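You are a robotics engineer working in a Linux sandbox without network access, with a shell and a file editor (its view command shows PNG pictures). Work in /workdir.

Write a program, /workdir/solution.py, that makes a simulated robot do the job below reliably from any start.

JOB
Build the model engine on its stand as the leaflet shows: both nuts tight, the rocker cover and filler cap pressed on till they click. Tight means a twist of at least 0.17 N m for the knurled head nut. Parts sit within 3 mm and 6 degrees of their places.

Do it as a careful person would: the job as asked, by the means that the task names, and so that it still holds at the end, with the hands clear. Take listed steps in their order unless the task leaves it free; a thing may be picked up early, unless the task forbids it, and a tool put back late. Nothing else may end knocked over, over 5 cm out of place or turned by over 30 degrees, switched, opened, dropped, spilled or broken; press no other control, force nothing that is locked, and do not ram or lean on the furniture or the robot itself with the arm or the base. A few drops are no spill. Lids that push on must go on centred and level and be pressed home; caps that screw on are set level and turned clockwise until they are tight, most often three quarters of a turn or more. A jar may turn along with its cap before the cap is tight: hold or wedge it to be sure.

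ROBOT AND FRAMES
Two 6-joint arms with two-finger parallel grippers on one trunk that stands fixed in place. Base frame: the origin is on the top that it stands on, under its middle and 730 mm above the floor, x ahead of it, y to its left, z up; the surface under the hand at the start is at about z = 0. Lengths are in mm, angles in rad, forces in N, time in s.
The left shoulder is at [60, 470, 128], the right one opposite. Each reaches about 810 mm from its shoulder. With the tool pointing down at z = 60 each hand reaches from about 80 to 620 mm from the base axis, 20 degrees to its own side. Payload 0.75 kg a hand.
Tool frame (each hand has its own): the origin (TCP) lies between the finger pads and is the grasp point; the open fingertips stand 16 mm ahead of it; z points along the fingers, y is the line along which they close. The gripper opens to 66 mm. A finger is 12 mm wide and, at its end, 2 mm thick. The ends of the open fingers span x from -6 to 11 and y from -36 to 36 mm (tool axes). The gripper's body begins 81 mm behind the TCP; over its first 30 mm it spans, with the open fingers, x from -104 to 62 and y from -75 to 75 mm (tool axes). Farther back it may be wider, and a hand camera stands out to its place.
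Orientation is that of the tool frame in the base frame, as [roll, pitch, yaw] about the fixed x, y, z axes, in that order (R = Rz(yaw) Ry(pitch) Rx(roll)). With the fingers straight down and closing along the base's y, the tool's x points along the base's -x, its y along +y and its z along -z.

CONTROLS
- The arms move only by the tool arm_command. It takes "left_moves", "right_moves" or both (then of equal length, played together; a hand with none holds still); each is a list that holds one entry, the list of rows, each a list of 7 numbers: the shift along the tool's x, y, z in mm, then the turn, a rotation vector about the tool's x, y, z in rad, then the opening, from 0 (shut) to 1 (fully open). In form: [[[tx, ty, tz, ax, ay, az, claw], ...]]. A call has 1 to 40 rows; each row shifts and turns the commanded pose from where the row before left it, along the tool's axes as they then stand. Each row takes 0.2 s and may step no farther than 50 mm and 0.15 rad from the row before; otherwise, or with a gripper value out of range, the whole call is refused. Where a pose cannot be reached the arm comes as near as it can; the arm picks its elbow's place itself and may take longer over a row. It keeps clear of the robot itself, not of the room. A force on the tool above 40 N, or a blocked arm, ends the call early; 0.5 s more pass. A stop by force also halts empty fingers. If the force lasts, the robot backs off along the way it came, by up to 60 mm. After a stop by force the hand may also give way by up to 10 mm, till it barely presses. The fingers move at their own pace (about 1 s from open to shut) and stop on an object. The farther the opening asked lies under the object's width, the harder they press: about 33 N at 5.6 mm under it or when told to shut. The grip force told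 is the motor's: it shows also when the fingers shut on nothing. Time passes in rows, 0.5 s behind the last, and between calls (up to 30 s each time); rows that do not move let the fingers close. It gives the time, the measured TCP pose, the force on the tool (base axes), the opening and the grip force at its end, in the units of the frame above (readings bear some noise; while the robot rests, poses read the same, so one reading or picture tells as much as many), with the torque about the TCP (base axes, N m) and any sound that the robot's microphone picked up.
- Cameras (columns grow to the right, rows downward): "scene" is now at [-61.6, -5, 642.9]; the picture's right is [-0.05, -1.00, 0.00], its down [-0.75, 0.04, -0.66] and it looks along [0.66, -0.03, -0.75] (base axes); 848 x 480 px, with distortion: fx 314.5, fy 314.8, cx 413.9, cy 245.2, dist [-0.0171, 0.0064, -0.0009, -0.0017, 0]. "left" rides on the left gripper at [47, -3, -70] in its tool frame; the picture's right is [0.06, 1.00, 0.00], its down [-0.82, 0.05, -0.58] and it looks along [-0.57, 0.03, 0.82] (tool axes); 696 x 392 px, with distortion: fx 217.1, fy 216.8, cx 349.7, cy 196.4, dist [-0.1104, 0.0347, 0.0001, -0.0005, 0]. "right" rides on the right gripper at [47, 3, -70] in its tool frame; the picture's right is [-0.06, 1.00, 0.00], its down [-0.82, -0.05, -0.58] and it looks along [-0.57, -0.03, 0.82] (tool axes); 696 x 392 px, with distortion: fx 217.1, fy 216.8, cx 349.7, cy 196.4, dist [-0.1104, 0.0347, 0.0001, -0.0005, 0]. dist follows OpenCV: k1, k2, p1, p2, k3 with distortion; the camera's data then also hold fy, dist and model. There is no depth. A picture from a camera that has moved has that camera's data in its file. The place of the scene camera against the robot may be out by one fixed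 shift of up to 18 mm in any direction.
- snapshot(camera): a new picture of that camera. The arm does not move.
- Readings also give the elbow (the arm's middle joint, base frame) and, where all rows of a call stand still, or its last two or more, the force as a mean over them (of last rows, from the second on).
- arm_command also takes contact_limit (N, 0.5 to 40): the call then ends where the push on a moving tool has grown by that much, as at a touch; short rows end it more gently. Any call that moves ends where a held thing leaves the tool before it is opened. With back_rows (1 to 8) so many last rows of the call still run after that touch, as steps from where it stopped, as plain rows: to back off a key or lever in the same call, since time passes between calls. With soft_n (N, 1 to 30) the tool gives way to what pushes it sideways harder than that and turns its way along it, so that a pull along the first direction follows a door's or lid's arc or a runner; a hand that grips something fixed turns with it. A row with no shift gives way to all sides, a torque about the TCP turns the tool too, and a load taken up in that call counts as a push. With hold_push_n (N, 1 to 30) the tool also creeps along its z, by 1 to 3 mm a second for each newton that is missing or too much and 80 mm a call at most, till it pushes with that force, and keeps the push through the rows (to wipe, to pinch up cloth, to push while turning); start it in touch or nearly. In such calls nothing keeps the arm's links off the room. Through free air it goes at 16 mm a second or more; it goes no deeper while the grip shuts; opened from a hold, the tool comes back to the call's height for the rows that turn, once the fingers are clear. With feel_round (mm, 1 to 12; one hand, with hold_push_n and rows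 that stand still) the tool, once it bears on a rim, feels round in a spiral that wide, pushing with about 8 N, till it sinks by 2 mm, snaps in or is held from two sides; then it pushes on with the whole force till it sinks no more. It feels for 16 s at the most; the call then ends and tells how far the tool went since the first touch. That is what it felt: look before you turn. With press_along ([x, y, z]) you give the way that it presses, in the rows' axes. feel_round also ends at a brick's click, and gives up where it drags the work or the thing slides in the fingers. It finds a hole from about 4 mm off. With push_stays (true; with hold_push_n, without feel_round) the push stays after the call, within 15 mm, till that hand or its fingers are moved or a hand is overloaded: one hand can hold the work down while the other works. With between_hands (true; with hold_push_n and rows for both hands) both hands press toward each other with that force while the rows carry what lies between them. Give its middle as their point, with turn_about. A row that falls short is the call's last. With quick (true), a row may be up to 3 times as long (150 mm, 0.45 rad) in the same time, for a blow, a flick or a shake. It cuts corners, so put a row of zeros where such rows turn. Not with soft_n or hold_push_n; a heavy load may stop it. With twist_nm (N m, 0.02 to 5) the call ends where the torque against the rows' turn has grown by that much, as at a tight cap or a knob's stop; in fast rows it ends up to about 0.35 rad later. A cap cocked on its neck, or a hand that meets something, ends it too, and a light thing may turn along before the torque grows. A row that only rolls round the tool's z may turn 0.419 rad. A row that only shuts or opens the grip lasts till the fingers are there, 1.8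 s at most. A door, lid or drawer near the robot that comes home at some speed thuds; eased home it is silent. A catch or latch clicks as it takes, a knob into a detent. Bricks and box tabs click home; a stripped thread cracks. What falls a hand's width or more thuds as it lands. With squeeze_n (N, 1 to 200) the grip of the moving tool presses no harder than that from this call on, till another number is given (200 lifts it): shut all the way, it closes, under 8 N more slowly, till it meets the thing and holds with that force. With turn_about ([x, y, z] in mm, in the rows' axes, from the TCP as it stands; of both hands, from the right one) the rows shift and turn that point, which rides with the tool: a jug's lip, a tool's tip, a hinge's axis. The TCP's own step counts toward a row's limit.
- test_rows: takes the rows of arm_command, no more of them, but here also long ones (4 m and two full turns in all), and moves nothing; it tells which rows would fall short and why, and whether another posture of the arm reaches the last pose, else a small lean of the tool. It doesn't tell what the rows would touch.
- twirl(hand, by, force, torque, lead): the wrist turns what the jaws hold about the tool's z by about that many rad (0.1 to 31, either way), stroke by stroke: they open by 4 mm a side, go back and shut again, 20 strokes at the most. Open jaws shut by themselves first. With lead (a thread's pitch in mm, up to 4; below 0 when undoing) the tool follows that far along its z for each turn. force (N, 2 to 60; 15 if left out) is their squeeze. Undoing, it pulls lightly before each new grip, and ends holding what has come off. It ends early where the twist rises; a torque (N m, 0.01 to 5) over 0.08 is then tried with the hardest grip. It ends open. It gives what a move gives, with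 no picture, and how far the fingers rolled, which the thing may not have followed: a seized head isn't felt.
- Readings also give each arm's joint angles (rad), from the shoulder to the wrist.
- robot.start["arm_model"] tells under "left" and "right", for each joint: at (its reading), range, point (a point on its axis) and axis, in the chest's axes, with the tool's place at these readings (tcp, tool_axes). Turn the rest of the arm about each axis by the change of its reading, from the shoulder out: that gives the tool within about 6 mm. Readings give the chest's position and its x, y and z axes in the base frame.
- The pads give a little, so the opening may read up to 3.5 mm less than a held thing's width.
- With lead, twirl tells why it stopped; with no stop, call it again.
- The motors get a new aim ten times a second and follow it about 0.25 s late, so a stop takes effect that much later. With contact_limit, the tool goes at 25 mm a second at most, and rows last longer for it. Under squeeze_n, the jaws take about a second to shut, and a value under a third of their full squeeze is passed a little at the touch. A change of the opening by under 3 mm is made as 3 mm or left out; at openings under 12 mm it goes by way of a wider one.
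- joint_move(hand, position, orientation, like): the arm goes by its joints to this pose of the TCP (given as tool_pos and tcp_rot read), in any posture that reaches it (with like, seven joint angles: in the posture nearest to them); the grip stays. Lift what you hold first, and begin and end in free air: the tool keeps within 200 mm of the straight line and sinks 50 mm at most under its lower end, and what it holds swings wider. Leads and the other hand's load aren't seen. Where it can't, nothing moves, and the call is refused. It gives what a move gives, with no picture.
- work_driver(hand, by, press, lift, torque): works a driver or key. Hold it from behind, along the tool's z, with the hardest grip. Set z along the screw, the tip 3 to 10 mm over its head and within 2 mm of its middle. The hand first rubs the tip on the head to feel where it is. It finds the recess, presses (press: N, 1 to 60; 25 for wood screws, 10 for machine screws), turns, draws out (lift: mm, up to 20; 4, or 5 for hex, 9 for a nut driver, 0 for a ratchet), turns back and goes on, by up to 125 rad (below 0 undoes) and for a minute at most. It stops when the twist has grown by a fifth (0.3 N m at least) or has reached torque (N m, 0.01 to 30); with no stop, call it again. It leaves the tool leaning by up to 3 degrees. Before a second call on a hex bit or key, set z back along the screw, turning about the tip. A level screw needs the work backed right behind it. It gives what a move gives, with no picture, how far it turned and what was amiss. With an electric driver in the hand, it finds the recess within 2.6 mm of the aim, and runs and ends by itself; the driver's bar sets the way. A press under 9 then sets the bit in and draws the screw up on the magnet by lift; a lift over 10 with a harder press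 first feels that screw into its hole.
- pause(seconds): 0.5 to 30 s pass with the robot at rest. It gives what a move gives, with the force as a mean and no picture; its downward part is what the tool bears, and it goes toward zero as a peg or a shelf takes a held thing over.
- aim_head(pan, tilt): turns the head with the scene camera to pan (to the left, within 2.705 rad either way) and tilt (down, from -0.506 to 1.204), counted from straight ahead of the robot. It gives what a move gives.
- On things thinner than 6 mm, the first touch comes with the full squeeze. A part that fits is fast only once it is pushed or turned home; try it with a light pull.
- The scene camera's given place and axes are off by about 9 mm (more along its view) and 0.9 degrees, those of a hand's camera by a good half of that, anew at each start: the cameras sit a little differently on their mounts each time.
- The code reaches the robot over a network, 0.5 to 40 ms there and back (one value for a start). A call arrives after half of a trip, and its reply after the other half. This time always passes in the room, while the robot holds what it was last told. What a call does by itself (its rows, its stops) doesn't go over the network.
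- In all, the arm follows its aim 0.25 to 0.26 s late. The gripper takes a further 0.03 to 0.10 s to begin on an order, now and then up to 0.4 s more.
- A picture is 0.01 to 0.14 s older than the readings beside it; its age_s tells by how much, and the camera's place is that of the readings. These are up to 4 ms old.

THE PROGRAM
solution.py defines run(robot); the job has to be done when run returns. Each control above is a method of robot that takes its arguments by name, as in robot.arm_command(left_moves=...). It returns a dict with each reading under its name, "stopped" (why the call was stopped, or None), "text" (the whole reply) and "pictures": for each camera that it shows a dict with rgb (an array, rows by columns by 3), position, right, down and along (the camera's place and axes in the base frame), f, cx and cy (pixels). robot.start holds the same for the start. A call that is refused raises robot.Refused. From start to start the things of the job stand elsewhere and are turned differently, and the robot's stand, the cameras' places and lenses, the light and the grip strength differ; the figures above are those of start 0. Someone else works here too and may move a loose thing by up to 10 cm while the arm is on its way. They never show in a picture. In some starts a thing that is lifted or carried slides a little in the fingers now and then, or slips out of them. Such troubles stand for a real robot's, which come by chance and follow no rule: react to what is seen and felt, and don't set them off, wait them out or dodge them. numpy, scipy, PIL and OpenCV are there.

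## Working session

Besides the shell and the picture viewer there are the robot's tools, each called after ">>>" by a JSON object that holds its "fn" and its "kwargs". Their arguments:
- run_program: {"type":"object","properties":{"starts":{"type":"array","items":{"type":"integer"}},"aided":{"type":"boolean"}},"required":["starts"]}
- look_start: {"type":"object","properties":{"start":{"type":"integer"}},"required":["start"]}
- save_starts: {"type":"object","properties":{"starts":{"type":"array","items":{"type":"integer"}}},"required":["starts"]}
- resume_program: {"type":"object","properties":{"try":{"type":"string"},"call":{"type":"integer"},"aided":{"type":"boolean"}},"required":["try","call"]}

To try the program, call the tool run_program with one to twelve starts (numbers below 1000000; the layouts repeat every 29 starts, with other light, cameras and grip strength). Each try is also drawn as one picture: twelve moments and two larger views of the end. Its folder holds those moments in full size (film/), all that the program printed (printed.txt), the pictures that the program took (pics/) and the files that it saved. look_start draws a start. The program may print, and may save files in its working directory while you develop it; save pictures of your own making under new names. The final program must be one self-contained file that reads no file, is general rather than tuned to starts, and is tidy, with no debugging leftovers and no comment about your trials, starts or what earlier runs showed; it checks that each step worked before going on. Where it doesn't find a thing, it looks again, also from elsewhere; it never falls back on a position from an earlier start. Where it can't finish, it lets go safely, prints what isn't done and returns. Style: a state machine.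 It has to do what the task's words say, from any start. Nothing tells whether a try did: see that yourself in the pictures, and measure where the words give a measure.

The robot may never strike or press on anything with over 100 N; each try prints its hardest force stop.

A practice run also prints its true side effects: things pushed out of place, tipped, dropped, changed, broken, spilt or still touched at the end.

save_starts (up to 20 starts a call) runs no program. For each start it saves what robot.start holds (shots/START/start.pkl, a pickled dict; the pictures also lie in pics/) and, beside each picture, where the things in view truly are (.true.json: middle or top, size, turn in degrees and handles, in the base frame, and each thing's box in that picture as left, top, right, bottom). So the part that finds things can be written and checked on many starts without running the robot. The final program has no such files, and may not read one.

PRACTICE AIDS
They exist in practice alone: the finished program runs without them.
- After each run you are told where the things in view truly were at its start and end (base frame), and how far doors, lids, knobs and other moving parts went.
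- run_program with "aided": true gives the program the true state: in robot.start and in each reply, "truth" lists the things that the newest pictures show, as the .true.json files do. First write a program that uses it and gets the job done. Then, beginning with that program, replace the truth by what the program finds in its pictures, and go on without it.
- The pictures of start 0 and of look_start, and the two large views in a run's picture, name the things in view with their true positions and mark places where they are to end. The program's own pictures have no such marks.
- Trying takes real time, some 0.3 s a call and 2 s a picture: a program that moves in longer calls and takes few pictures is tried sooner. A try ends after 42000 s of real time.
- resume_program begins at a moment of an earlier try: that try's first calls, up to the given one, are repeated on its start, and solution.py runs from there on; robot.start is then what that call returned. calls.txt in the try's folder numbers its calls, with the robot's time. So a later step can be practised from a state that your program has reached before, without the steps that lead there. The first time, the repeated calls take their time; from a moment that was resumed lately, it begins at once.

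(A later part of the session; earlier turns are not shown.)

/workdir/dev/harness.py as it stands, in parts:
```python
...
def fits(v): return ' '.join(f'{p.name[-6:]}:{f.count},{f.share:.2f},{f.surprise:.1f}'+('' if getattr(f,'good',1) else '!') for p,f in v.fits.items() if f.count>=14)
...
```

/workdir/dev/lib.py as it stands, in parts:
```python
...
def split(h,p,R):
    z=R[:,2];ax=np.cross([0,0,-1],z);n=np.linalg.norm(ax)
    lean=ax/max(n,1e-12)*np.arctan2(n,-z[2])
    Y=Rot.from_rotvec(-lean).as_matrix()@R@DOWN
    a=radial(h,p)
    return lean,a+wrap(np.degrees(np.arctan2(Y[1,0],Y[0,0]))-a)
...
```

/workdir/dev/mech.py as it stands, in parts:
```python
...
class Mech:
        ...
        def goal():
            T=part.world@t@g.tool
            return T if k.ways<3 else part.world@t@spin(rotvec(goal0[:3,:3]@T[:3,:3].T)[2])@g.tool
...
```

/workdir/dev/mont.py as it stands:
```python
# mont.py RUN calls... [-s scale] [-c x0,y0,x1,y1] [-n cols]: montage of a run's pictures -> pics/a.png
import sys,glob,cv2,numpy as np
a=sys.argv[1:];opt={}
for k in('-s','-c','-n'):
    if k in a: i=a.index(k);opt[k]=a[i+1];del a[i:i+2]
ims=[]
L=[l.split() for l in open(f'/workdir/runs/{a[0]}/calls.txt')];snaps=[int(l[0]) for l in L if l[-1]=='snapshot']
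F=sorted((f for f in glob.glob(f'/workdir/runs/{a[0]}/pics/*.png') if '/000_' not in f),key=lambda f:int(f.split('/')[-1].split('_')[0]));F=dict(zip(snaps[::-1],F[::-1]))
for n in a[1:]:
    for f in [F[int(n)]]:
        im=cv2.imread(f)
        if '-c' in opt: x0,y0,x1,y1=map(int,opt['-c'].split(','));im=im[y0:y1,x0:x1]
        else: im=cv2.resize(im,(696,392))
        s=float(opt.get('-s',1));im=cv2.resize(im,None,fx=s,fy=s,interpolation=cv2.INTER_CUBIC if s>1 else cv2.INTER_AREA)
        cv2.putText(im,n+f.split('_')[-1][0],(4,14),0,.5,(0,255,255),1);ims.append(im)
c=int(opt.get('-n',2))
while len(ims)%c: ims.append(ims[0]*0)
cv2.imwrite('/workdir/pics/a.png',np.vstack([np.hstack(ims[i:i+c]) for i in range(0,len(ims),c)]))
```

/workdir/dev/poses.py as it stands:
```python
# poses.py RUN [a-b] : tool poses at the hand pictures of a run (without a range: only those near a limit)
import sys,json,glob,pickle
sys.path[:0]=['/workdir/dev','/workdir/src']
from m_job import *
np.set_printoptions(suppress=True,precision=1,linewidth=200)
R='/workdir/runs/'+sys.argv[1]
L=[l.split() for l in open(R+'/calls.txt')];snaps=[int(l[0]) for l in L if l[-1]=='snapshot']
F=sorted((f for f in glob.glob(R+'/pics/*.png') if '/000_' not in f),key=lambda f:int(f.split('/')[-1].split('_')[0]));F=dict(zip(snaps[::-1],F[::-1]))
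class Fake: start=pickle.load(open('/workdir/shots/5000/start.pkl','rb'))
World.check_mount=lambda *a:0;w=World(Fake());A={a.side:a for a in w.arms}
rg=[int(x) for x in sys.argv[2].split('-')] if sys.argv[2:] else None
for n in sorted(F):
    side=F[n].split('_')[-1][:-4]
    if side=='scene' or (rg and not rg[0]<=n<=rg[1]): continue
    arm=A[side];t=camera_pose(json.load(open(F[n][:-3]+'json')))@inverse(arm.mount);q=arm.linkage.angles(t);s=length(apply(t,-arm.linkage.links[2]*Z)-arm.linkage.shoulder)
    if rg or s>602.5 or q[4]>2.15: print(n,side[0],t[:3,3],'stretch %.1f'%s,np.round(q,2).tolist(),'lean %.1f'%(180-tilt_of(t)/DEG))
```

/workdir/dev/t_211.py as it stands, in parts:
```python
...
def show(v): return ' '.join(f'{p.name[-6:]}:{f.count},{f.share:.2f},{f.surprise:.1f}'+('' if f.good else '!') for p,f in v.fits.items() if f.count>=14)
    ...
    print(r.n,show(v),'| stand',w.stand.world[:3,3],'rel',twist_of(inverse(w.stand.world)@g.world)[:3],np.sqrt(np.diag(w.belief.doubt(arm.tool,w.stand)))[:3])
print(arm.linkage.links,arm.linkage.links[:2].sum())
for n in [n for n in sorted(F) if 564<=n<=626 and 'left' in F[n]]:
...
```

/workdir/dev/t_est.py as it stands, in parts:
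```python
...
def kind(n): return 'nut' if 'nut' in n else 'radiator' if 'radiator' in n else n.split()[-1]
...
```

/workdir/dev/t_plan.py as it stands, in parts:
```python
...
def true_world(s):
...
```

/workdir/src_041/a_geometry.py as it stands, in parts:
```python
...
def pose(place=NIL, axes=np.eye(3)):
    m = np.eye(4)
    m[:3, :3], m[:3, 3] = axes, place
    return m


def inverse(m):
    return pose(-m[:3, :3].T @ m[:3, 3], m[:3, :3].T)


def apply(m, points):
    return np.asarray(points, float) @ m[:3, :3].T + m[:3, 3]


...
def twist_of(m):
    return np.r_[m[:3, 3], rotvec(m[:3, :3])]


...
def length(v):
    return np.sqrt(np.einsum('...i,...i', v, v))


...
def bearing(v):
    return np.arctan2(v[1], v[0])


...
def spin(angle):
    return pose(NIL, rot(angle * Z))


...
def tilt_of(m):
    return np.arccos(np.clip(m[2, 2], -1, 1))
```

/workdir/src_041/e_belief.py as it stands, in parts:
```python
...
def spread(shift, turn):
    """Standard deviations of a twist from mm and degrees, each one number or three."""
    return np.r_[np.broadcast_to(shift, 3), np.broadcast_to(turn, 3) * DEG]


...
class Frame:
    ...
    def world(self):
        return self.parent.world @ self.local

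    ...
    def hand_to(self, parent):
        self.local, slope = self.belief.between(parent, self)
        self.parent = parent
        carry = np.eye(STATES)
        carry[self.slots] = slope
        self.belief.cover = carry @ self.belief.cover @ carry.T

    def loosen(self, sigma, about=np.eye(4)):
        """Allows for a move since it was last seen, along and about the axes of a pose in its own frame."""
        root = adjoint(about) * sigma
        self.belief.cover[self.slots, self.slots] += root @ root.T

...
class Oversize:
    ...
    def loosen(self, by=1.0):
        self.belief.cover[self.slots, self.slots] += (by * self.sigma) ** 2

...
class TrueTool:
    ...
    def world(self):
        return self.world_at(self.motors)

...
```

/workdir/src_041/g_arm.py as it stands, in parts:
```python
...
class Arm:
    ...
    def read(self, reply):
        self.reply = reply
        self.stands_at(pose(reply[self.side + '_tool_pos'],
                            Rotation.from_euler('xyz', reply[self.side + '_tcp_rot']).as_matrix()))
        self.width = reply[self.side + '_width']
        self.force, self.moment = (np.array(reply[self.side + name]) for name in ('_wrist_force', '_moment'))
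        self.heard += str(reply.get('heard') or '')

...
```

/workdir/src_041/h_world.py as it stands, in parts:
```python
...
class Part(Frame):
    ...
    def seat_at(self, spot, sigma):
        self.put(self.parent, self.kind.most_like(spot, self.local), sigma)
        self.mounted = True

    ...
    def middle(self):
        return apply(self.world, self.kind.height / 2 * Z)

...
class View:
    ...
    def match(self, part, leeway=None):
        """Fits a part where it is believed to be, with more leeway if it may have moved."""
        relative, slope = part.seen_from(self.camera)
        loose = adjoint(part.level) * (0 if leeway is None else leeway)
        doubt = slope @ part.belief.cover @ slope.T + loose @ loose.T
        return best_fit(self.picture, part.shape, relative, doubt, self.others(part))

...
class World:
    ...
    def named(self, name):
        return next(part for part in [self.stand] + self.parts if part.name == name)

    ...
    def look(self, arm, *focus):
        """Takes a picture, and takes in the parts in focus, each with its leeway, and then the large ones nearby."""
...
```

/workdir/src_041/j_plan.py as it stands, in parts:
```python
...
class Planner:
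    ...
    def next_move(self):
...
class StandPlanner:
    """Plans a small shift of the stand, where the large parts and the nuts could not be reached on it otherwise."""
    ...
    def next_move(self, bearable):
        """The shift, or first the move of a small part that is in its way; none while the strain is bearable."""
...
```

```bash
cd /workdir && python3 dev/poses.py 043_start202 50-135; echo; python3 dev/poses.py 043_start202 395-430;  echo; python3 dev/poses.py 043_start210 160-290; sed -n 170,182p runs/043_start210/calls.txt | tr '\n' ';'; sed -n 255,272p runs/043_start210/calls.txt | tr '\n' ';'
```

```text
50 r [ 316.7 -292.1   96.9] stretch 358.8 [0.64, 0.16, 1.87, -0.06, 1.13, -2.51] lean 3.5
52 r [ 293.7 -419.3   99.5] stretch 295.8 [0.25, -0.09, 2.12, -0.05, 1.12, -0.04] lean 2.9
54 r [ 463.5 -395.7   97.6] stretch 448.6 [0.21, 0.46, 1.47, -0.06, 1.24, -0.03] lean 3.6
56 r [ 386.7 -433.9   99.3] stretch 373.4 [0.14, 0.2, 1.81, -0.06, 1.14, -0.03] lean 3.2
58 r [ 460.3 -427.4   98.1] stretch 442.8 [0.13, 0.44, 1.5, -0.05, 1.24, -0.04] lean 3.2
61 l [434.4 266.4 147.9] stretch 522.1 [-0.67, 0.66, 1.06, 0.38, 1.76, 0.84] lean 29.2
63 l [433.1 266.4 123. ] stretch 512.5 [-0.67, 0.68, 1.13, 0.38, 1.69, 0.81] lean 29.4
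65 l [433.5 265.7 105.4] stretch 507.0 [-0.67, 0.69, 1.16, 0.38, 1.64, 0.8] lean 29.2
68 l [433.1 266.8  97. ] stretch 503.8 [-0.67, 0.7, 1.18, 0.38, 1.62, 0.78] lean 29.4
70 l [432.3 266.8 131.5] stretch 514.7 [-0.67, 0.67, 1.11, 0.38, 1.71, 0.82] lean 29.5
72 l [ 228.7 -115.1  160.2] stretch 600.7 [-1.13, 1.1, 0.26, -0.51, 1.58, -2.19] lean 31.2
74 l [ 228.6 -118.3  137.7] stretch 605.6 [-1.13, 1.24, 0.06, -0.53, 1.68, -2.26] lean 31.5
76 l [ 232.7 -118.1  141.8] stretch 605.8 [-1.12, 1.24, 0.03, -0.53, 1.68, -2.27] lean 31.2
78 l [ 231.2 -121.4  132.2] stretch 604.6 [-1.12, 1.22, 0.13, -0.53, 1.63, -2.24] lean 31.6
82 l [ 230.5 -125.   127.2] stretch 605.1 [-1.12, 1.24, 0.1, -0.55, 1.62, -2.23] lean 32.5
84 l [ 227.8 -120.   133.5] stretch 603.1 [-1.12, 1.18, 0.19, -0.54, 1.6, -2.21] lean 32.2
86 l [ 230.2 -122.7  137.6] stretch 605.3 [-1.13, 1.23, 0.08, -0.52, 1.64, -2.26] lean 31.2
88 l [ 229.9 -121.7  127.7] stretch 603.9 [-1.13, 1.21, 0.16, -0.52, 1.61, -2.24] lean 31.2
90 l [ 231.1 -122.3  138.4] stretch 605.7 [-1.13, 1.25, 0.04, -0.52, 1.67, -2.27] lean 31.3
98 l [ 227.6 -124.9  117. ] stretch 601.8 [-1.13, 1.19, 0.23, -0.54, 1.55, -2.21] lean 32.0
99 l [ 227.7 -125.   117. ] stretch 602.0 [-1.13, 1.19, 0.23, -0.54, 1.56, -2.21] lean 32.0
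101 l [ 220.7 -118.6  127.3] stretch 602.3 [-1.14, 1.18, 0.22, -0.54, 1.6, -2.23] lean 31.6
105 l [ 223.1 -115.7  138.4] stretch 586.5 [-1.17, 0.99, 0.51, -0.39, 1.39, -2.18] lean 26.6
107 l [ 215.1 -112.6  139.9] stretch 571.2 [-1.2, 0.9, 0.68, -0.36, 1.26, -2.15] lean 27.0
111 l [ 211.  -116.3  117.8] stretch 565.4 [-1.21, 0.91, 0.73, -0.38, 1.19, -2.12] lean 27.3
112 l [ 211.  -116.3  117.7] stretch 565.4 [-1.21, 0.91, 0.73, -0.38, 1.19, -2.12] lean 27.3
114 l [ 211.1 -116.2  139.7] stretch 573.1 [-1.21, 0.91, 0.66, -0.36, 1.27, -2.15] lean 27.0
116 l [ 224.2 -118.7  136.2] stretch 591.9 [-1.17, 1.04, 0.43, -0.4, 1.44, -2.18] lean 26.4
118 l [ 224.9 -119.6  130.7] stretch 595.1 [-1.17, 1.07, 0.38, -0.42, 1.48, -2.19] lean 26.8
121 l [ 225.7 -120.6  125.6] stretch 592.5 [-1.17, 1.06, 0.42, -0.42, 1.44, -2.17] lean 27.0
123 l [ 225.3 -120.3  133.7] stretch 594.8 [-1.17, 1.07, 0.38, -0.42, 1.47, -2.18] lean 27.0
125 l [ 227.5 -119.3  132.3] stretch 598.9 [-1.16, 1.11, 0.3, -0.42, 1.53, -2.21] lean 26.5
128 l [ 227.8 -120.5  125.9] stretch 595.3 [-1.16, 1.09, 0.37, -0.42, 1.47, -2.18] lean 26.8
130 l [ 227.7 -120.2  134.5] stretch 597.8 [-1.16, 1.1, 0.33, -0.42, 1.51, -2.19] lean 26.8
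132 l [ 226.9 -120.2  131.7] stretch 599.2 [-1.16, 1.12, 0.3, -0.42, 1.53, -2.22] lean 26.6
134 l [ 225.6 -120.8  131.2] stretch 600.0 [-1.16, 1.13, 0.28, -0.42, 1.54, -2.22] lean 26.7

395 l [ 229.5 -123.8  135.7] stretch 602.3 [-1.15, 1.15, 0.22, -0.45, 1.56, -2.23] lean 28.3
397 l [ 224.4 -121.5  131.1] stretch 601.9 [-1.16, 1.15, 0.23, -0.44, 1.57, -2.23] lean 27.3
399 l [ 227.5 -121.4  130.2] stretch 603.7 [-1.16, 1.19, 0.17, -0.44, 1.61, -2.24] lean 27.2
402 l [ 227.2 -122.4  125.7] stretch 599.6 [-1.16, 1.13, 0.29, -0.44, 1.53, -2.2] lean 27.7
404 l [ 226.5 -121.1  135. ] stretch 601.1 [-1.16, 1.14, 0.25, -0.44, 1.56, -2.21] lean 27.7
406 l [ 226.2 -121.   132.9] stretch 603.5 [-1.16, 1.18, 0.18, -0.45, 1.6, -2.24] lean 27.4
413 l [ 223.4 -121.6  115.5] stretch 596.2 [-1.16, 1.12, 0.36, -0.46, 1.49, -2.18] lean 28.3
416 l [ 220.3 -112.8  156.7] stretch 600.9 [-1.16, 1.1, 0.26, -0.45, 1.6, -2.23] lean 27.9
423 r [237.4 175.1  89.4] stretch 591.2 [1.32, 1.12, 0.44, -0.06, 1.09, -0.03] lean 28.3
425 r [236.4 176.3  73.7] stretch 586.6 [1.32, 1.11, 0.51, -0.06, 1.02, -0.03] lean 28.8
427 r [236.8 174.5  44.6] stretch 580.0 [1.32, 1.12, 0.59, -0.07, 0.93, -0.02] lean 28.8

166 l [160.7  98.4  74.2] stretch 381.7 [-1.67, 0.46, 1.78, 0.85, 1.16, -2.09] lean 43.9
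168 l [159.8  98.5  46.4] stretch 376.4 [-1.67, 0.51, 1.8, 0.88, 1.11, -2.15] lean 43.6
170 l [159.5  98.7  28.1] stretch 373.2 [-1.67, 0.56, 1.81, 0.9, 1.07, -2.2] lean 43.6
173 l [160.9  98.5  19.1] stretch 371.8 [-1.67, 0.58, 1.82, 0.92, 1.06, -2.22] lean 44.0
175 l [161.2  99.1  54.2] stretch 375.4 [-1.67, 0.49, 1.81, 0.88, 1.12, -2.13] lean 44.0
182 l [162.7  88.5  41.4] stretch 384.7 [-1.67, 0.55, 1.77, 0.89, 1.11, -2.17] lean 44.2
191 l [157.9  99.1  64.4] stretch 381.9 [-1.67, 0.47, 1.78, 0.83, 1.15, -2.1] lean 42.4
257 l [159.3  97.5  74. ] stretch 382.2 [-1.69, 0.47, 1.78, 0.88, 1.18, -2.12] lean 45.5
259 l [158.2  99.6  44.4] stretch 376.2 [-1.69, 0.53, 1.8, 0.9, 1.13, -2.19] lean 45.2
261 l [158.1  97.8  26.9] stretch 375.5 [-1.69, 0.58, 1.8, 0.92, 1.1, -2.23] lean 45.3
264 l [158.4  97.2  20. ] stretch 374.8 [-1.69, 0.59, 1.81, 0.92, 1.08, -2.24] lean 45.0
266 l [158.   98.8  54.9] stretch 378.3 [-1.68, 0.5, 1.79, 0.88, 1.14, -2.14] lean 44.5
273 l [160.8  88.3  38.3] stretch 384.5 [-1.69, 0.58, 1.77, 0.93, 1.13, -2.21] lean 46.5
282 l [155.5 100.8  62.7] stretch 378.6 [-1.69, 0.48, 1.79, 0.87, 1.16, -2.13] lean 44.6
170 181.6 s snapshot;171 182.9 s arm_command;172 184.2 s arm_command;173 184.2 s snapshot;174 186.0 s arm_command;175 186.0 s snapshot;176 189.7 s arm_command;177 191.2 s pause;178 191.2 s test_rows;179 191.9 s arm_command;180 192.0 s test_rows;181 195.7 s arm_command;182 195.8 s snapshot;255 205.4 s test_rows;256 206.8 s arm_command;257 206.9 s snapshot;258 208.0 s arm_command;259 208.0 s snapshot;260 209.4 s arm_command;261 209.4 s snapshot;262 210.6 s arm_command;263 211.7 s arm_command;264 211.7 s snapshot;265 213.4 s arm_command;266 213.4 s snapshot;267 216.9 s arm_command;268 218.4 s pause;269 218.4 s test_rows;270 219.2 s arm_command;271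 219.3 s test_rows;272 222.8 s arm_command;
```

```bash
cd /workdir && cat dev/t_plan.py; ls dev; time OMP_NUM_THREADS=1 python3 dev/t_plan.py 28 8 7 | cut -c1-200
```

```text
from col import *
from m_job import *
import json
def may_go(s,T):
    W=apply(T,hand_points(66))-s.linkage.shoulder*Y;W[:,1]=abs(W[:,1])
    return min(length(np.maximum(W-(114,40,43),0)).min()-59.6,np.hypot(np.maximum(length(W[:,:2]-(38,0))-52,0),np.maximum(W[:,2]-128,0)).min()-12)>4
Arm.may_go=may_go
def load(run,n):
    import x_job
    job,name=pickle.load(open(f'/workdir/runs/{run}/ck/{n}.pkl','rb'));x_job.relink(job);return job
def true_world(s):
    st=pickle.load(open(f'shots/{s}/start.pkl','rb'));T={}
    class F: start=st
    for c in('scene','left','right'):
        try: T.update({(t['name'],tuple(t['centre'])):t for t in json.load(open(f'shots/{s}/pics/000_{c}.true.json'))['things']})
        except FileNotFoundError: pass
    w=World(F)
    for a in w.arms: a.stands_at(PARKED[a.side])
    g=tpose([t for t in T.values() if tname(t['name'])=='gasket'][0]);w.board.local=pose(g[:3,3]*(1,1,0),g[:3,:3])@spin(90*DEG)@pose((-30,-212,0));w.leaflet.put(w.board,pose((178,0,0)),spread(1,1))
    for t in T.values():
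        k=tname(t['name'])
        if not k: continue
        p=next(p for p in [w.stand]+w.parts if p.name==k and not p.found);P=tpose(t)
        if t['tilt']>(.5 if k=='stand' else 3):
            out,_=w.edge_near(np.array(t['centre']));A=rot(t['tilt']*DEG*cross(Z,out))@rot(t['yaw']*DEG*Z);P=pose(t['centre'],A)@pose(-p.kind.height/2*Z)
        p.put(GROUND,P,spread(1,1));p.found=True
    return w
if __name__=='__main__':
  for r in sys.argv[1:]:
    w=true_world(r);o=[]
    for i in range(4):
        t0=time.time();m=StandPlanner(w).next_move(.8+.1*sum("stand" in x for x in o))
        if not m.arm: break
        o.append(f'MOVE {m.part.name} {time.time()-t0:.0f}s {m.arm.side} {m.cost:.1f} {(m.goal-m.start)[:2,3]} {twist_of(inverse(m.start)@m.goal)[5]/DEG:.0f}');m.part.local=m.goal
    for k in KINDS:
        for seat in k.seats:
            ps=sorted([p for p in w.parts if p.kind is k and p.found and not p.mounted],key=lambda part: (round(tilt_of(part.world)), part.middle[0]))
            p=(ps or [p for p in w.parts if p.kind is k and not p.mounted])[0];S=w.named(k.host).world@pose(seat);d=[]
            for i in range(4*bool(ps)):
                T0=tilt_of(p.world)/DEG;m=Planner(w,p,S).next_move()
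                if not m.arm: d.append('NO');break
                if not m.mounts or m.cost>2.9 or i: d.append(f'T{T0:.0f}'*int(T0>3)+f'{m.arm.side[0]}{m.cost:.1f}/'+','.join(str(round(180-tilt_of(e@m.grasp.tool)/DEG)) for e in (m.start,m.goal)[m.mounts:]))
                if m.mounts: break
                p.local=m.goal if tilt_of(m.goal)>.7 else pose((*m.goal[:2,3],9))@spin(bearing(m.goal[:3,0]))
            if d: o.append(k.name[-5:]+':'+'>'.join(d))
            p.put(w.named(k.host),pose(seat),spread(1,1));p.mounted=p.found=True
            if k.name=='piston':
                a,ax,tip=piston_push(w,S@pose(25*Z))
                if not a or ax[2,2]>-.99: o.append('push'+('12' if a else 'NO'))
    print(r,*o,flush=True)
Cs0.pkl
__pycache__
brief.sh
build.py
calib.py
calls.py
cmd.py
col.py
drift.py
drops.sh
falls.py
g_fing.py
g_leaf.py
g_parts.py
g_round.py
g_stand.py
g_stand2.py
geo.py
harness.py
joints.py
kin.py
lg.sh
lib.py
mech.py
mont.py
ov.py
plot.py
poses.py
runs.py
sinks.py
slides.py
stand.pkl
stub.sh
sub.py
t2.sh
t_211.py
t_bias.py
t_board.py
t_drift.py
t_edge.py
t_est.py
t_insp.py
t_lie.py
t_lie2.py
t_mask.py
t_plan.py
t_rect.py
t_scale.py
t_show.py
t_small.py
t_survey.py
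t_trim.py
t_z.py
tab.py
taus.py
x_break.py
x_col.py
x_drop.py
x_jit.py
x_job.py
x_nut.py
x_prof.py
x_right.py
x_test.py
x_topple.py
x_wig.py
28 iston:T90l5.1/40,52>l0.7/0
8 ilter:T90l7.9/15,15>T90l5.0/45,45>l1.9/10
7 MOVE stand 5s right 3.7 [-19.3  -5.2] -24 ilter:T90l5.6/45,45>l2.2/20
real	0m18.619s
user	0m18.446s
sys	0m0.132s
```

```bash
cd /workdir && ls shots | tr '\n' ' '; cat > dev/t_reach.py <<'E'
from t_plan import *
def stretch(a,t): return length(apply(t,-a.linkage.links[2]*Z)-a.linkage.shoulder)
for r in sys.argv[1:]:
    w=true_world(r);o=[]
    for i in range(4):
        m=StandPlanner(w).next_move(.8+.1*sum("stand" in x for x in o))
        if not m.arm: break
        o.append(f'MOVE {m.part.name} {m.arm.side[0]}{m.cost:.1f} {length((m.goal-m.start)[:2,3]):.0f}mm {twist_of(inverse(m.start)@m.goal)[5]/DEG:.0f}');m.part.local=m.goal
    for k in KINDS:
        for seat in k.seats:
            ps=sorted([p for p in w.parts if p.kind is k and p.found and not p.mounted],key=lambda part: (round(tilt_of(part.world)), part.middle[0]))
            p=(ps or [p for p in w.parts if p.kind is k and not p.mounted])[0];S=w.named(k.host).world@pose(seat);d=''
            for i in range(4*bool(ps)):
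                m=Planner(w,p,S).next_move()
                if not m.arm: d+='NO';break
                if m.mounts:
                    s=stretch(m.arm,pose((k.depth-k.rest+16)*Z)@m.goal@m.grasp.tool)
                    if s>570 or (i and k.ways!=ROUND): d+=f'{m.arm.side[0]}{m.cost:.1f}/{180-tilt_of(m.goal@m.grasp.tool)/DEG:.0f}/{s:.0f}'
                    else: d=''
                    break
                d+='>'
                p.local=m.goal if tilt_of(m.goal)>.7 else pose((*m.goal[:2,3],9))@spin(bearing(m.goal[:3,0]))
            if d: o.append(k.name[-5:]+':'+d)
            p.put(w.named(k.host),pose(seat),spread(1,1));p.mounted=p.found=True
    print(r,*o,flush=True)
E
export OMP_NUM_THREADS=1; (python3 dev/t_reach.py $(seq 0 14) > /tmp/r1.txt 2>&1 &  python3 dev/t_reach.py $(seq 15 28) > /tmp/r2.txt 2>&1; wait); cat /tmp/r1.txt /tmp/r2.txt
```

```text
0 1 10 11 12 13 14 15 16 17 18 19 2 20 21 22 23 24 25 26 27 28 29 3 30 31 4 5 5000 5001 5002 5003 5004 5005 5006 5007 5008 5009 5010 5011 5012 5013 5014 5015 5016 5017 5018 5019 58 59 6 7 8 9 0 iator:l1.3/0/590 block:l1.9/0/597 iston:l0.7/0/581 iston:l0.6/0/581 iston:l0.6/0/580 iston:l1.8/20/577 asket:l0.9/0/586 nut:r0.7/0/577
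1 block:l2.4/20/589 iston:l1.2/10/573 asket:l1.7/20/582 head:r0.9/0/577 nut:r1.3/10/582 r cap:r0.8/0/577 eaner:r1.0/10/572
2 MOVE piston l1.1 97mm -3 MOVE stand r8.1 60mm -24 iator:l0.9/1/587 block:l2.7/31/587 iston:l1.8/21/571 iston:l1.9/21/586 asket:l2.3/31/578
3 MOVE stand r4.7 42mm -24 iator:l2.8/40/571 ilter:l1.8/10/578 block:l1.8/20/576 iston:l1.8/20/573 iston:l1.2/10/586 iston:l1.1/0/584 head:r0.9/0/581 stack:r1.0/10/577
4 block:l2.0/20/581 iston:r0.9/0/585 iston:l1.1/10/584 iston:l1.5/20/570 asket:l1.7/20/574 head:r0.9/0/574 r cap:r0.5/0/575
5 MOVE stand r3.7 30mm -12 iator:l3.0/41/584 block:l3.2/41/579 iston:l1.4/11/584 iston:l1.3/11/578 iston:l1.4/11/583 asket:l2.3/31/580 nut:l1.8/21/576
6 MOVE stand r4.3 42mm -24 iator:l2.8/40/576 block:l2.2/20/588 iston:l1.8/20/574 iston:l1.2/10/584 iston:>l1.0/10/573 iston:>>l1.2/0/591 asket:l1.7/20/580 nut:r0.7/0/572 stack:r0.4/0/578
7 MOVE stand r3.7 20mm -24 iator:l2.8/40/579 ilter:>l2.2/20/587 block:l1.8/20/580 iston:l1.9/20/583 iston:l1.0/10/578 asket:l1.7/20/573 head:r0.8/0/579 nut:r0.9/0/586 stack:r1.0/10/578
8 block:l2.4/20/589 iston:l1.2/10/573 iston:l1.6/20/578 asket:l1.7/20/582 head:r0.9/0/577 nut:r1.3/10/582 cover:r0.9/0/570 r cap:r0.5/0/577 eaner:r1.1/10/572
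9 block:l2.3/20/589 iston:l1.3/10/573 asket:l1.7/20/582 head:r0.9/0/577 cover:r0.7/0/570 r cap:l1.8/20/578 eaner:r1.0/10/572
10 iator:l3.6/40/592 ilter:>r3.4/0/584 iston:r0.5/0/579 iston:l1.5/20/577 iston:>l1.2/10/574 asket:l1.8/20/583 nut:r0.7/0/578 cover:r1.6/10/583 r cap:r1.1/10/584 eaner:r1.0/0/587
11 MOVE stand r3.0 30mm 0 iator:l0.6/0/572 ilter:l2.1/20/585 block:l3.0/30/572 iston:l1.5/20/578 nut:r0.9/0/585 cover:>r0.8/0/553
12 block:l2.4/20/589 iston:l1.2/10/573 iston:l1.5/20/577 asket:l1.7/20/582 head:r0.9/0/577 cover:r0.7/0/571 r cap:r0.5/0/578 eaner:>r1.0/10/572
13 iator:l1.3/1/590 block:l1.7/1/595 iston:l0.6/1/578 iston:l0.6/1/577 iston:l0.8/1/575 iston:l1.4/1/574 asket:l0.8/1/583
14 MOVE stand r3.5 20mm 12 block:l1.8/20/578 iston:r1.0/10/573 iston:r0.9/0/586 iston:l2.0/20/585 asket:l1.7/20/570 head:r1.6/10/585 nut:r1.7/20/579 cover:r1.3/10/579 r cap:r1.0/10/578 stack:r0.5/0/573 eaner:r1.6/20/577
15 block:l2.3/20/589 iston:r0.9/0/582 iston:l1.6/20/577 asket:l1.7/20/581 head:r0.9/0/572 nut:r1.2/10/576 r cap:r0.5/0/572
16 MOVE stand r3.6 42mm 0 block:l1.9/20/582 iston:l1.1/10/583 asket:l1.7/20/570 head:r1.1/0/586 nut:r1.6/10/588 cover:r0.9/0/579 r cap:r0.8/0/586 eaner:>r1.1/10/582
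17 block:l1.8/20/575 iston:l1.2/0/592 iston:l1.0/10/578 head:r0.9/0/575 nut:r1.3/10/582 r cap:r0.5/0/576
18 MOVE stand r3.1 20mm -12 iator:l0.7/0/581 block:l2.4/30/581 iston:l2.3/30/582 asket:l2.3/30/570 nut:r1.1/0/587 cover:>r0.8/0/559
19 block:l1.8/20/577 iston:r0.8/0/581 head:r0.9/0/570 nut:l1.1/0/586 r cap:r0.5/0/571
20 MOVE stand r5.3 42mm 12 block:l1.9/20/579 iston:l1.1/10/581 iston:l1.4/0/586 asket:l1.7/20/570 cover:r0.8/0/581 r cap:r0.9/0/587 stack:>r1.4/10/588 eaner:r0.6/0/577
21 MOVE stand l4.7 42mm 0 iator:l2.3/30/581 block:l1.9/20/583 iston:l1.6/10/584 iston:l1.0/10/572 iston:l0.8/0/582 asket:l1.5/10/588 head:r0.9/0/586 cover:>r0.7/0/576 r cap:r0.5/0/582 stack:r1.0/10/574 eaner:r0.8/0/584
22 ilter:l3.3/0/581 iston:l0.7/0/576 iston:l1.0/10/575 asket:l1.2/10/582 eaner:r0.6/0/583
23 iator:l0.8/0/584 block:l2.8/30/589 iston:l1.0/0/584 iston:l0.9/0/585 asket:l1.7/0/595 eaner:r0.9/0/585
24 iator:l2.2/30/573 ilter:l2.4/30/575 block:l1.1/10/575 iston:l1.6/10/589 iston:l0.5/0/578 nut:r0.7/0/581 stack:r1.0/10/574
25 iston:l0.8/0/586 iston:r0.7/0/580 iston:l1.8/20/577 head:r1.0/0/584 nut:r1.7/10/590 cover:r0.9/0/577 r cap:r0.6/0/584 eaner:r1.1/10/578
26 block:l2.4/20/589 iston:l1.2/10/573 iston:l1.5/20/577 asket:l1.7/20/582 head:r0.9/0/577 cover:r0.9/0/570 r cap:r0.5/0/577 eaner:r1.0/10/571
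27 block:l2.1/20/586 iston:l1.4/10/588 iston:l1.5/20/574 asket:l1.7/20/579 head:r0.9/0/570 nut:r1.3/10/576 r cap:r0.5/0/571 eaner:r1.3/10/576
28 iator:l2.3/30/578 block:l1.8/20/571 iston:l1.6/10/583 iston:l0.9/0/585 iston:>l0.7/0/576 asket:l1.2/10/582 nut:r0.9/0/585
```

```bash
cd /workdir && python3 dev/poses.py 043_start211 624-640; python3 dev/mont.py 043_start211 626 629 -n 2 -s 1
```

```text
626 l [359.1 -35.2 114.1] stretch 604.7 [-0.98, 1.2, 0.12, -0.15, 1.77, 0.51] lean 9.1
629 l [340.3 -17.7 148.8] stretch 602.8 [-0.99, 1.1, 0.2, -0.16, 1.84, 0.5] lean 9.0
632 r [ 459.2 -256.2   96.7] stretch 486.9 [0.53, 0.59, 1.28, -0.08, 1.3, 2.11] lean 4.8
634 r [ 459.2 -255.    72.1] stretch 479.2 [0.53, 0.62, 1.32, -0.08, 1.23, 2.12] lean 4.6
636 r [ 459.3 -255.1   53.8] stretch 473.8 [0.53, 0.64, 1.35, -0.09, 1.18, 2.11] lean 4.7
639 r [ 458.5 -254.5   46. ] stretch 471.2 [0.53, 0.65, 1.36, -0.08, 1.15, 2.11] lean 4.4
```

View /workdir/pics/a.png

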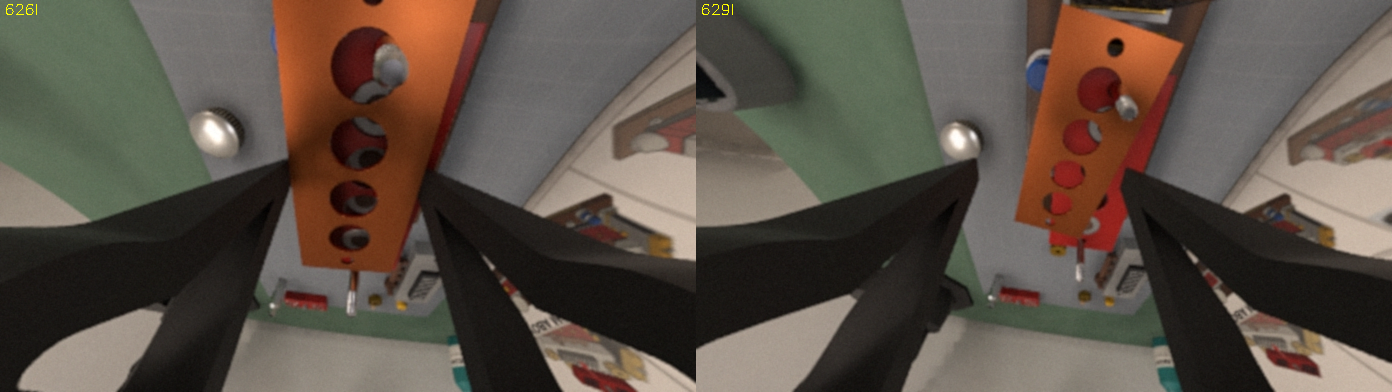

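```bash
cd /workdir && python3 - <<'E'
s=open('dev/t_211.py').read()
s=s[:s.index('print(arm.linkage.links')]
s+='''
for extra in (0,4):
    w2=pickle.loads(pickle.dumps((w.belief,w.stand,w.parts,w.arms)))
    import copy
    W=copy.copy(w);W.belief,W.stand,W.parts,W.arms=w2
    K={k.name:k for k in KINDS+[STAND]}
    for p in W.parts+[W.stand]: p.kind=K[p.name]
    for m in W.belief.members:
        if isinstance(getattr(m,'parent',None),Ground): m.parent=GROUND
    g=W.named('gasket');arm=W.arms[0];arm.width=60
    g.hand_to(W.stand);g.seat_at(pose(g.kind.seats[0]),spread((0.4,0.4,4.2),0.4));W.stand.loosen(spread((.7+extra,.7+extra,.05),(.05,.05,.4)))
    r.n=629;v=W.look(arm,(W.stand,NUDGED),(g,spread((2,2,4),4)))
    print(show(v),W.stand.world[:3,3],twist_of(g.local),{p.name:f.shift for p,f in v.fits.items() if f.count>=14})
'''
open('dev/t_211.py','w').write(s)
E
OMP_NUM_THREADS=1 python3 dev/t_211.py 2>&1 | tail -3 | cut -c1-600
```

```text
626 gasket:174,0.75,1.3 stand:32,0.76,0.8 | stand [362.  -47.8   8.9] rel [-12.8  -4.5  95. ] [1.3 0.4 0.8]
stand:169,0.34,1.4! gasket:191,0.44,0.9 diator:25,0.94,0.4 [362.2 -47.6   8.9] [-0.1 -0.  86.8  0.  -0.  -3.1] {'stand': array([-0.7,  0.7,  2.1,  0. , -0. ,  0. ]), 'gasket': array([ 1.1, -0.5,  1.1,  0. ,  0. ,  0. ]), 'radiator': array([-0.2,  0.5,  0.1,  0. ,  0. , -0. ])}
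stand:169,0.34,1.3! gasket:191,0.44,0.5 diator:25,0.94,0.5 [362.7 -46.9   8.9] [-0.1 -0.1 86.8  0.  -0.  -3.1] {'stand': array([-0.7,  0.6,  2. ,  0. ,  0. ,  0. ]), 'gasket': array([ 1.1, -0.5,  1.1,  0. ,  0. ,  0. ]), 'radiator': array([-0.1,  0.5,  0.2, -0. ,  0. , -0. ])}
```

```bash
cd /workdir && sed -n 1,175p src/i_finding.py; grep -n -A16 "def gasket_shape" src/c_kit.py; python3 - <<'E'
import glob,re,collections
D=collections.defaultdict(list)
for f in sorted(glob.glob('/workdir/runs/04[012]_*/log.txt')+glob.glob('/workdir/runs/03[5-9]_*/log.txt')):
    k=None
    for l in open(f):
        m=re.match(r'== .* real=\d+ (\w+) ?(.*?)( me .*)?$',l)
        if m: k=m[2].strip() if m[1]=='CHECK' else None;first=True
        elif k and l.startswith('   share') and first: D[k].append(float(l.split()[1]));first=False
for k,v in D.items(): print(k,len(v),sorted(v)[:12],sorted(v)[len(v)//2])
E
```

```text
from h_world import *
# ----------------------------------------------------------------------------
# Finding the board and the parts without knowing where they are
# ----------------------------------------------------------------------------

BOARD_GRID = lattice(np.arange(-150, 151, 10), np.arange(-370, 371, 10), [BOARD_TOP])
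CELL = 2.0
CELLS = lattice(np.arange(-280, 261, CELL), np.arange(-490, 491, CELL), [14]).reshape(-1, 491, 3)
LEVEL, LYING, LOOSE = spread((20, 20, 0.4), (0.2, 0.2, 8)), spread((1.5, 20, 20), (12, 2, 0.1)), spread((20, 20, 3), 8)


def find_board(view):
    """The board is the grey rectangle that has the green table all round it."""
    picture, board = view.picture, view.world.board
    into = inverse(view.camera.world)
    xs, ys = np.arange(60, 680, 4), np.arange(-600, 560, 4)
    colour = sample(picture.rgb, picture.project(apply(into, lattice(xs, ys, [BOARD_TOP]))).reshape(len(xs), -1, 2))
    green = colour @ np.float32([-0.5, 1, -0.5]) / (colour.sum(2) + 20)
    green = np.clip(green, *np.percentile(green, (25, 75)))
    best = []
    for turn in np.arange(-12, 13) * DEG:
        cells = apply(spin(-turn), lattice(np.arange(-220, 221, 4), np.arange(-420, 421, 4), [0]))
        outside = (np.abs(cells[:, :2]) - BOARD_HALF).max(1).reshape(111, -1)
        pattern = np.sign(outside) * (np.abs(outside) < 22)
        pattern -= np.abs(pattern) * pattern.sum() / np.abs(pattern).sum()
        _, score, _, (j, i) = cv2.minMaxLoc(cv2.matchTemplate(green.astype('f4'), pattern.astype('f4'), cv2.TM_CCORR))
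        best.append((score, turn, xs[i] + 220, ys[j] + 420))
    _, turn, x, y = max(best)
    board.put(GROUND, pose((x, y, 0)) @ spin(turn), spread((14, 14, 0.1), (0.01, 0.01, 1.5)))
    board.found = view.track(board)
    return board.found


def find_leaflet(view):
    """The leaflet stands somewhere behind the board."""
    leaflet = view.world.leaflet

    def put_at(aside):
        leaflet.put(view.world.board, pose((178, aside, 0)), spread((14, 22, 1), (0.1, 1, 2)))
        return view.match(leaflet).share

    put_at(max(range(-200, 201, 50), key=put_at))
    view.track(leaflet)


def enter(view, part, seen, sigma):
    """Puts a part into the belief at the pose where a picture shows it."""
    belief = view.world.belief
    part.put(GROUND, seen, sigma)
    part.mounted = False
    relative, slope = part.seen_from(view.camera)
    fit = view.fits[part] = Fit(view.picture, part.shape, relative, slope @ belief.cover @ slope.T, relative,
                                view.others(part), (4, 3, 2, 1.5))
    part.found = bool(fit.share > 0.3)
    if part.found:
        belief.update(slope, fit.weight, fit.pull)
    return part.found


@dataclass
class Sighting:
    merit: float
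    kind: Kind
    world: np.ndarray
    sigma: np.ndarray
    odds: float
    span: float = 0.0   # how many pixels of edge it explains

    @property
    def middle(self):
        return apply(self.world, self.kind.height / 2 * Z)

    def rests_like(self, other):
        return self.kind is other.kind and self.world[:3, 2] @ other.world[:3, 2] >= 0.85


class Finder:
    """Explains the sharp edges in a picture that belong to nothing known as missing parts."""

    def __init__(self, view):
        self.view, self.world, self.picture, self.eye = view, view.world, view.picture, view.camera.world
        world, picture, board = self.world, self.picture, self.world.board.world
        self.into, self.others = inverse(self.eye), view.others(None)
        grid = apply(self.into @ board, BOARD_GRID)
        grid = grid[picture.shows(grid)]
        if len(grid) > 300:
            world.whites[view.camera] = np.median(sample(picture.rgb, picture.project(grid)[None])[0], 0) + 1
        self.white = world.whites.get(view.camera, np.full(3, 100.0))
        self.scale = picture.focal[0] / (1.15 * self.eye[2, 3])
        self.known = picture.blocked.copy()
        pieces = [apply(board, corners) for corners in FIXTURES.pieces()] + ROBOT.pieces()
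        pieces += [apply(board, lattice((x - 3, x + 3), (y - 3, y + 3), (0, BOARD_TOP)))
                   for x, y in BOARD_HALF * lattice((-1, 1), (-1, 1))]
        for corners in pieces:
            picture.paint(self.known, apply(self.into, corners), round(2.4 + 2 * self.scale))
        for part in world.present():
            self.explain(part)
        self.cells = apply(board, CELLS)
        seen = apply(self.into, self.cells)
        behind = inverse(world.leaflet.world)
        self.pixels = picture.project(seen)
        self.shown = picture.shows(seen) & (length(seen) < 1.7 * self.eye[2, 3] + 20)
        self.shown[self.shown] = ~LEAFLET.shape.hides(apply(behind, self.cells[self.shown]),
                                                      apply(behind, self.eye[:3, 3]), 2 + 3 / self.scale)

    def explain(self, part):
        for corners in part.shape.pieces():
            self.picture.paint(self.known, apply(self.into @ part.world, corners), round(2.4 + 3 * self.scale))

    def bare(self):
        """The cells of the table that this picture shows."""
        return self.shown & (sample(self.known, self.pixels, cv2.INTER_NEAREST) == 0)

    def spots(self, size):
        """Places round which unexplained edges run in all directions, the clearest first."""
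        gx, gy = self.picture.slope(1)
        xx, xy, yy = ((a * b).sum(2) for a, b in ((gx, gx), (gx, gy), (gy, gy)))
        sharp = np.sqrt(xx + yy) + 1e-6
        weight = np.clip(sharp - max(0.15, 3 * np.median(sharp)), 0, 1) / sharp ** 2 * (self.known == 0)
        xx, xy, yy = (cv2.GaussianBlur(sample(weight * t, self.pixels) * self.bare(), (0, 0), 0.45 * size / CELL)
                      for t in (xx, xy, yy))
        odd, spots = (xx + yy - np.hypot(xx - yy, 2 * xy)) * np.sqrt(self.scale), []
        peaks = odd * (odd == cv2.dilate(odd, np.ones((7, 7))))
        while len(spots) < 40 and peaks.max() > 0.06:
            column, row = cv2.minMaxLoc(peaks)[3]
            spots.append((float(peaks.max()), self.cells[row, column]))
            cv2.circle(peaks, (column, row), round(size / CELL), 0, -1)
        return spots

    def on_level(self, pixel, height):
        """Where the ray through a pixel meets a level plane."""
        ray = self.eye[:3, :3] @ self.picture.rays(pixel)[0]
        return self.eye[:3, 3] + ray * (height - self.eye[2, 3]) / min(ray[2], -0.01)

    def attitudes(self, kind, place):
        """The ways in which a part may rest near a place: axes, how firmly they are known, and how likely."""
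        headings = [0] if kind.ways == ROUND else np.arange(0, 360 / kind.ways, 7.5) * DEG
        ways = [(rot(heading * Z), LEVEL, 1.0) for heading in headings]
        out, beyond = self.world.edge_near(place)
        if kind.ways == ROUND:
            for heading in np.arange(0, 360, 20) * DEG:
                toppled = np.cos(heading) > 0.7 and beyond > 0
                ways += [(rot((bearing(out) + heading) * Z) @ rot(90 * DEG * Y), LYING, 0.98 if toppled else 0.88)]
            ways += [(rot(np.pi * Y), LEVEL, 0.9)]
        if abs(beyond) < kind.size + 8 and kind.height < 20 and kind.name != 'gasket':
            tilts = (12, 26, 40, 54) if kind.ways == ROUND else (8, 18)
            ways += [(rot(tilt * DEG * cross(Z, out)) @ rot((bearing(out) + heading) * Z), LOOSE, 0.93)
                     for tilt in tilts for heading in headings]
        return ways

    def rested(self, kind, axes, pixel):
        """The pose with these axes that rests on the board or the table, with its middle at a pixel."""
        bulk = (kind.shape.corners - kind.height / 2 * Z) @ axes.T
        height, slanted = BOARD_TOP / 2 - bulk[:, 2].min(), 0.03 < abs(axes[2, 2]) < 0.998
        for _ in range(2):
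            under = self.world.floor_at(self.on_level(pixel, height) + bulk * (1 if slanted else 0.5))
            height = (under - bulk[:, 2]).max() + {'gasket': RISERS, 'stand': FEET}.get(kind.name, 0)
        return pose(self.on_level(pixel, height), axes) @ pose(-kind.height / 2 * Z)

    def tint_match(self, kind, relative):
        """How well the colours at a pose are those of a kind, from 0 to 1."""
        paints = kind.shape_at(self.eye @ relative).paints
        points = apply(relative, paints[:, :3])
        shown = ((unit(points) * (paints[:, 3:6] @ relative[:3, :3].T)).sum(1) < -0.25) & self.picture.shows(points)
        if not shown.any():
            return 0.7
        colour = sample(self.picture.rgb, self.picture.project(points[shown])[None])[0] / self.white + 0.01
        chroma, tint = colour / colour.sum(1)[:, None] - 1 / 3, paints[shown, 6:]
        alike = np.exp(-(length(unit(chroma) - unit(tint)) / 0.5) ** 2)
        alike *= np.clip(length(chroma) / (0.35 * length(tint) + 1e-9), 0, 1)
        alike = np.where(tint.any(1), alike, np.exp(-(length(chroma) / 0.08) ** 2))
        return np.maximum(alike, 0.7 * ((colour * self.white).min(1) > 200)).mean()

    def rib_match(self, kind, ribs, relative):
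        """Tells the ends of a lying part apart: 1 where the shade changes more at its ribs than at the other end."""
98:def gasket_shape():
99-    s = Shape()
100-    s.box(*PLATE, -0.5, 1.5)
101-    s.rectangle(*PLATE, 1.5, (36, 16), RED, 'far')
102-    s.rectangle(*PLATE, 0.5, (36, 16), RED, 'foot')
103-    for x in BORES:
104-        s.circle(x, 0, 1.5, 10.25, 24, ANY)
105-    for x in STUDS:
106-        s.circle(x, 0, 1.5, 3.45, 12, ANY)
107-    s.patch(lattice((-50, -25, 0, 25, 50), (-19, 19), [1.5]), Z, COPPER)
108-    return s
109-
110-
111-def head_shape():
112-    s = Shape()
113-    s.box(*PLATE, 0, 20)
114-    s.rectangle(*PLATE, 20, (36, 16), LIGHT)
radiator 33 [0.67, 0.7, 0.7, 0.71, 0.72, 0.73, 0.73, 0.73, 0.74, 0.74, 0.75, 0.76] 0.81
oil filter 38 [0.57, 0.62, 0.69, 0.69, 0.7, 0.7, 0.71, 0.71, 0.72, 0.72, 0.72, 0.72] 0.77
block 42 [0.79, 0.84, 0.85, 0.87, 0.87, 0.87, 0.87, 0.88, 0.88, 0.88, 0.89, 0.89] 0.9
piston 157 [0.0, 0.0, 0.0, 0.0, 0.0, 0.8, 0.84, 0.85, 0.86, 0.88, 0.9, 0.9] 0.96
gasket 31 [0.73, 0.74, 0.75, 0.78, 0.8, 0.81, 0.83, 0.84, 0.84, 0.85, 0.86, 0.86] 0.87
head 36 [0.68, 0.71, 0.72, 0.73, 0.73, 0.73, 0.73, 0.73, 0.73, 0.73, 0.74, 0.74] 0.75
nut 56 [0.64, 0.66, 0.67, 0.69, 0.69, 0.69, 0.69, 0.69, 0.69, 0.7, 0.7, 0.71] 0.75
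rocker cover 31 [0.77, 0.8, 0.81, 0.84, 0.85, 0.85, 0.86, 0.86, 0.86, 0.86, 0.87, 0.87] 0.88
filler cap 29 [0.77, 0.83, 0.84, 0.85, 0.86, 0.86, 0.86, 0.87, 0.88, 0.89, 0.89, 0.89] 0.9
exhaust stack 32 [0.52, 0.59, 0.61, 0.61, 0.61, 0.62, 0.64, 0.66, 0.66, 0.67, 0.68, 0.69] 0.71
air cleaner 30 [0.47, 0.48, 0.5, 0.53, 0.58, 0.58, 0.59, 0.59, 0.6, 0.6, 0.61, 0.62] 0.62
```

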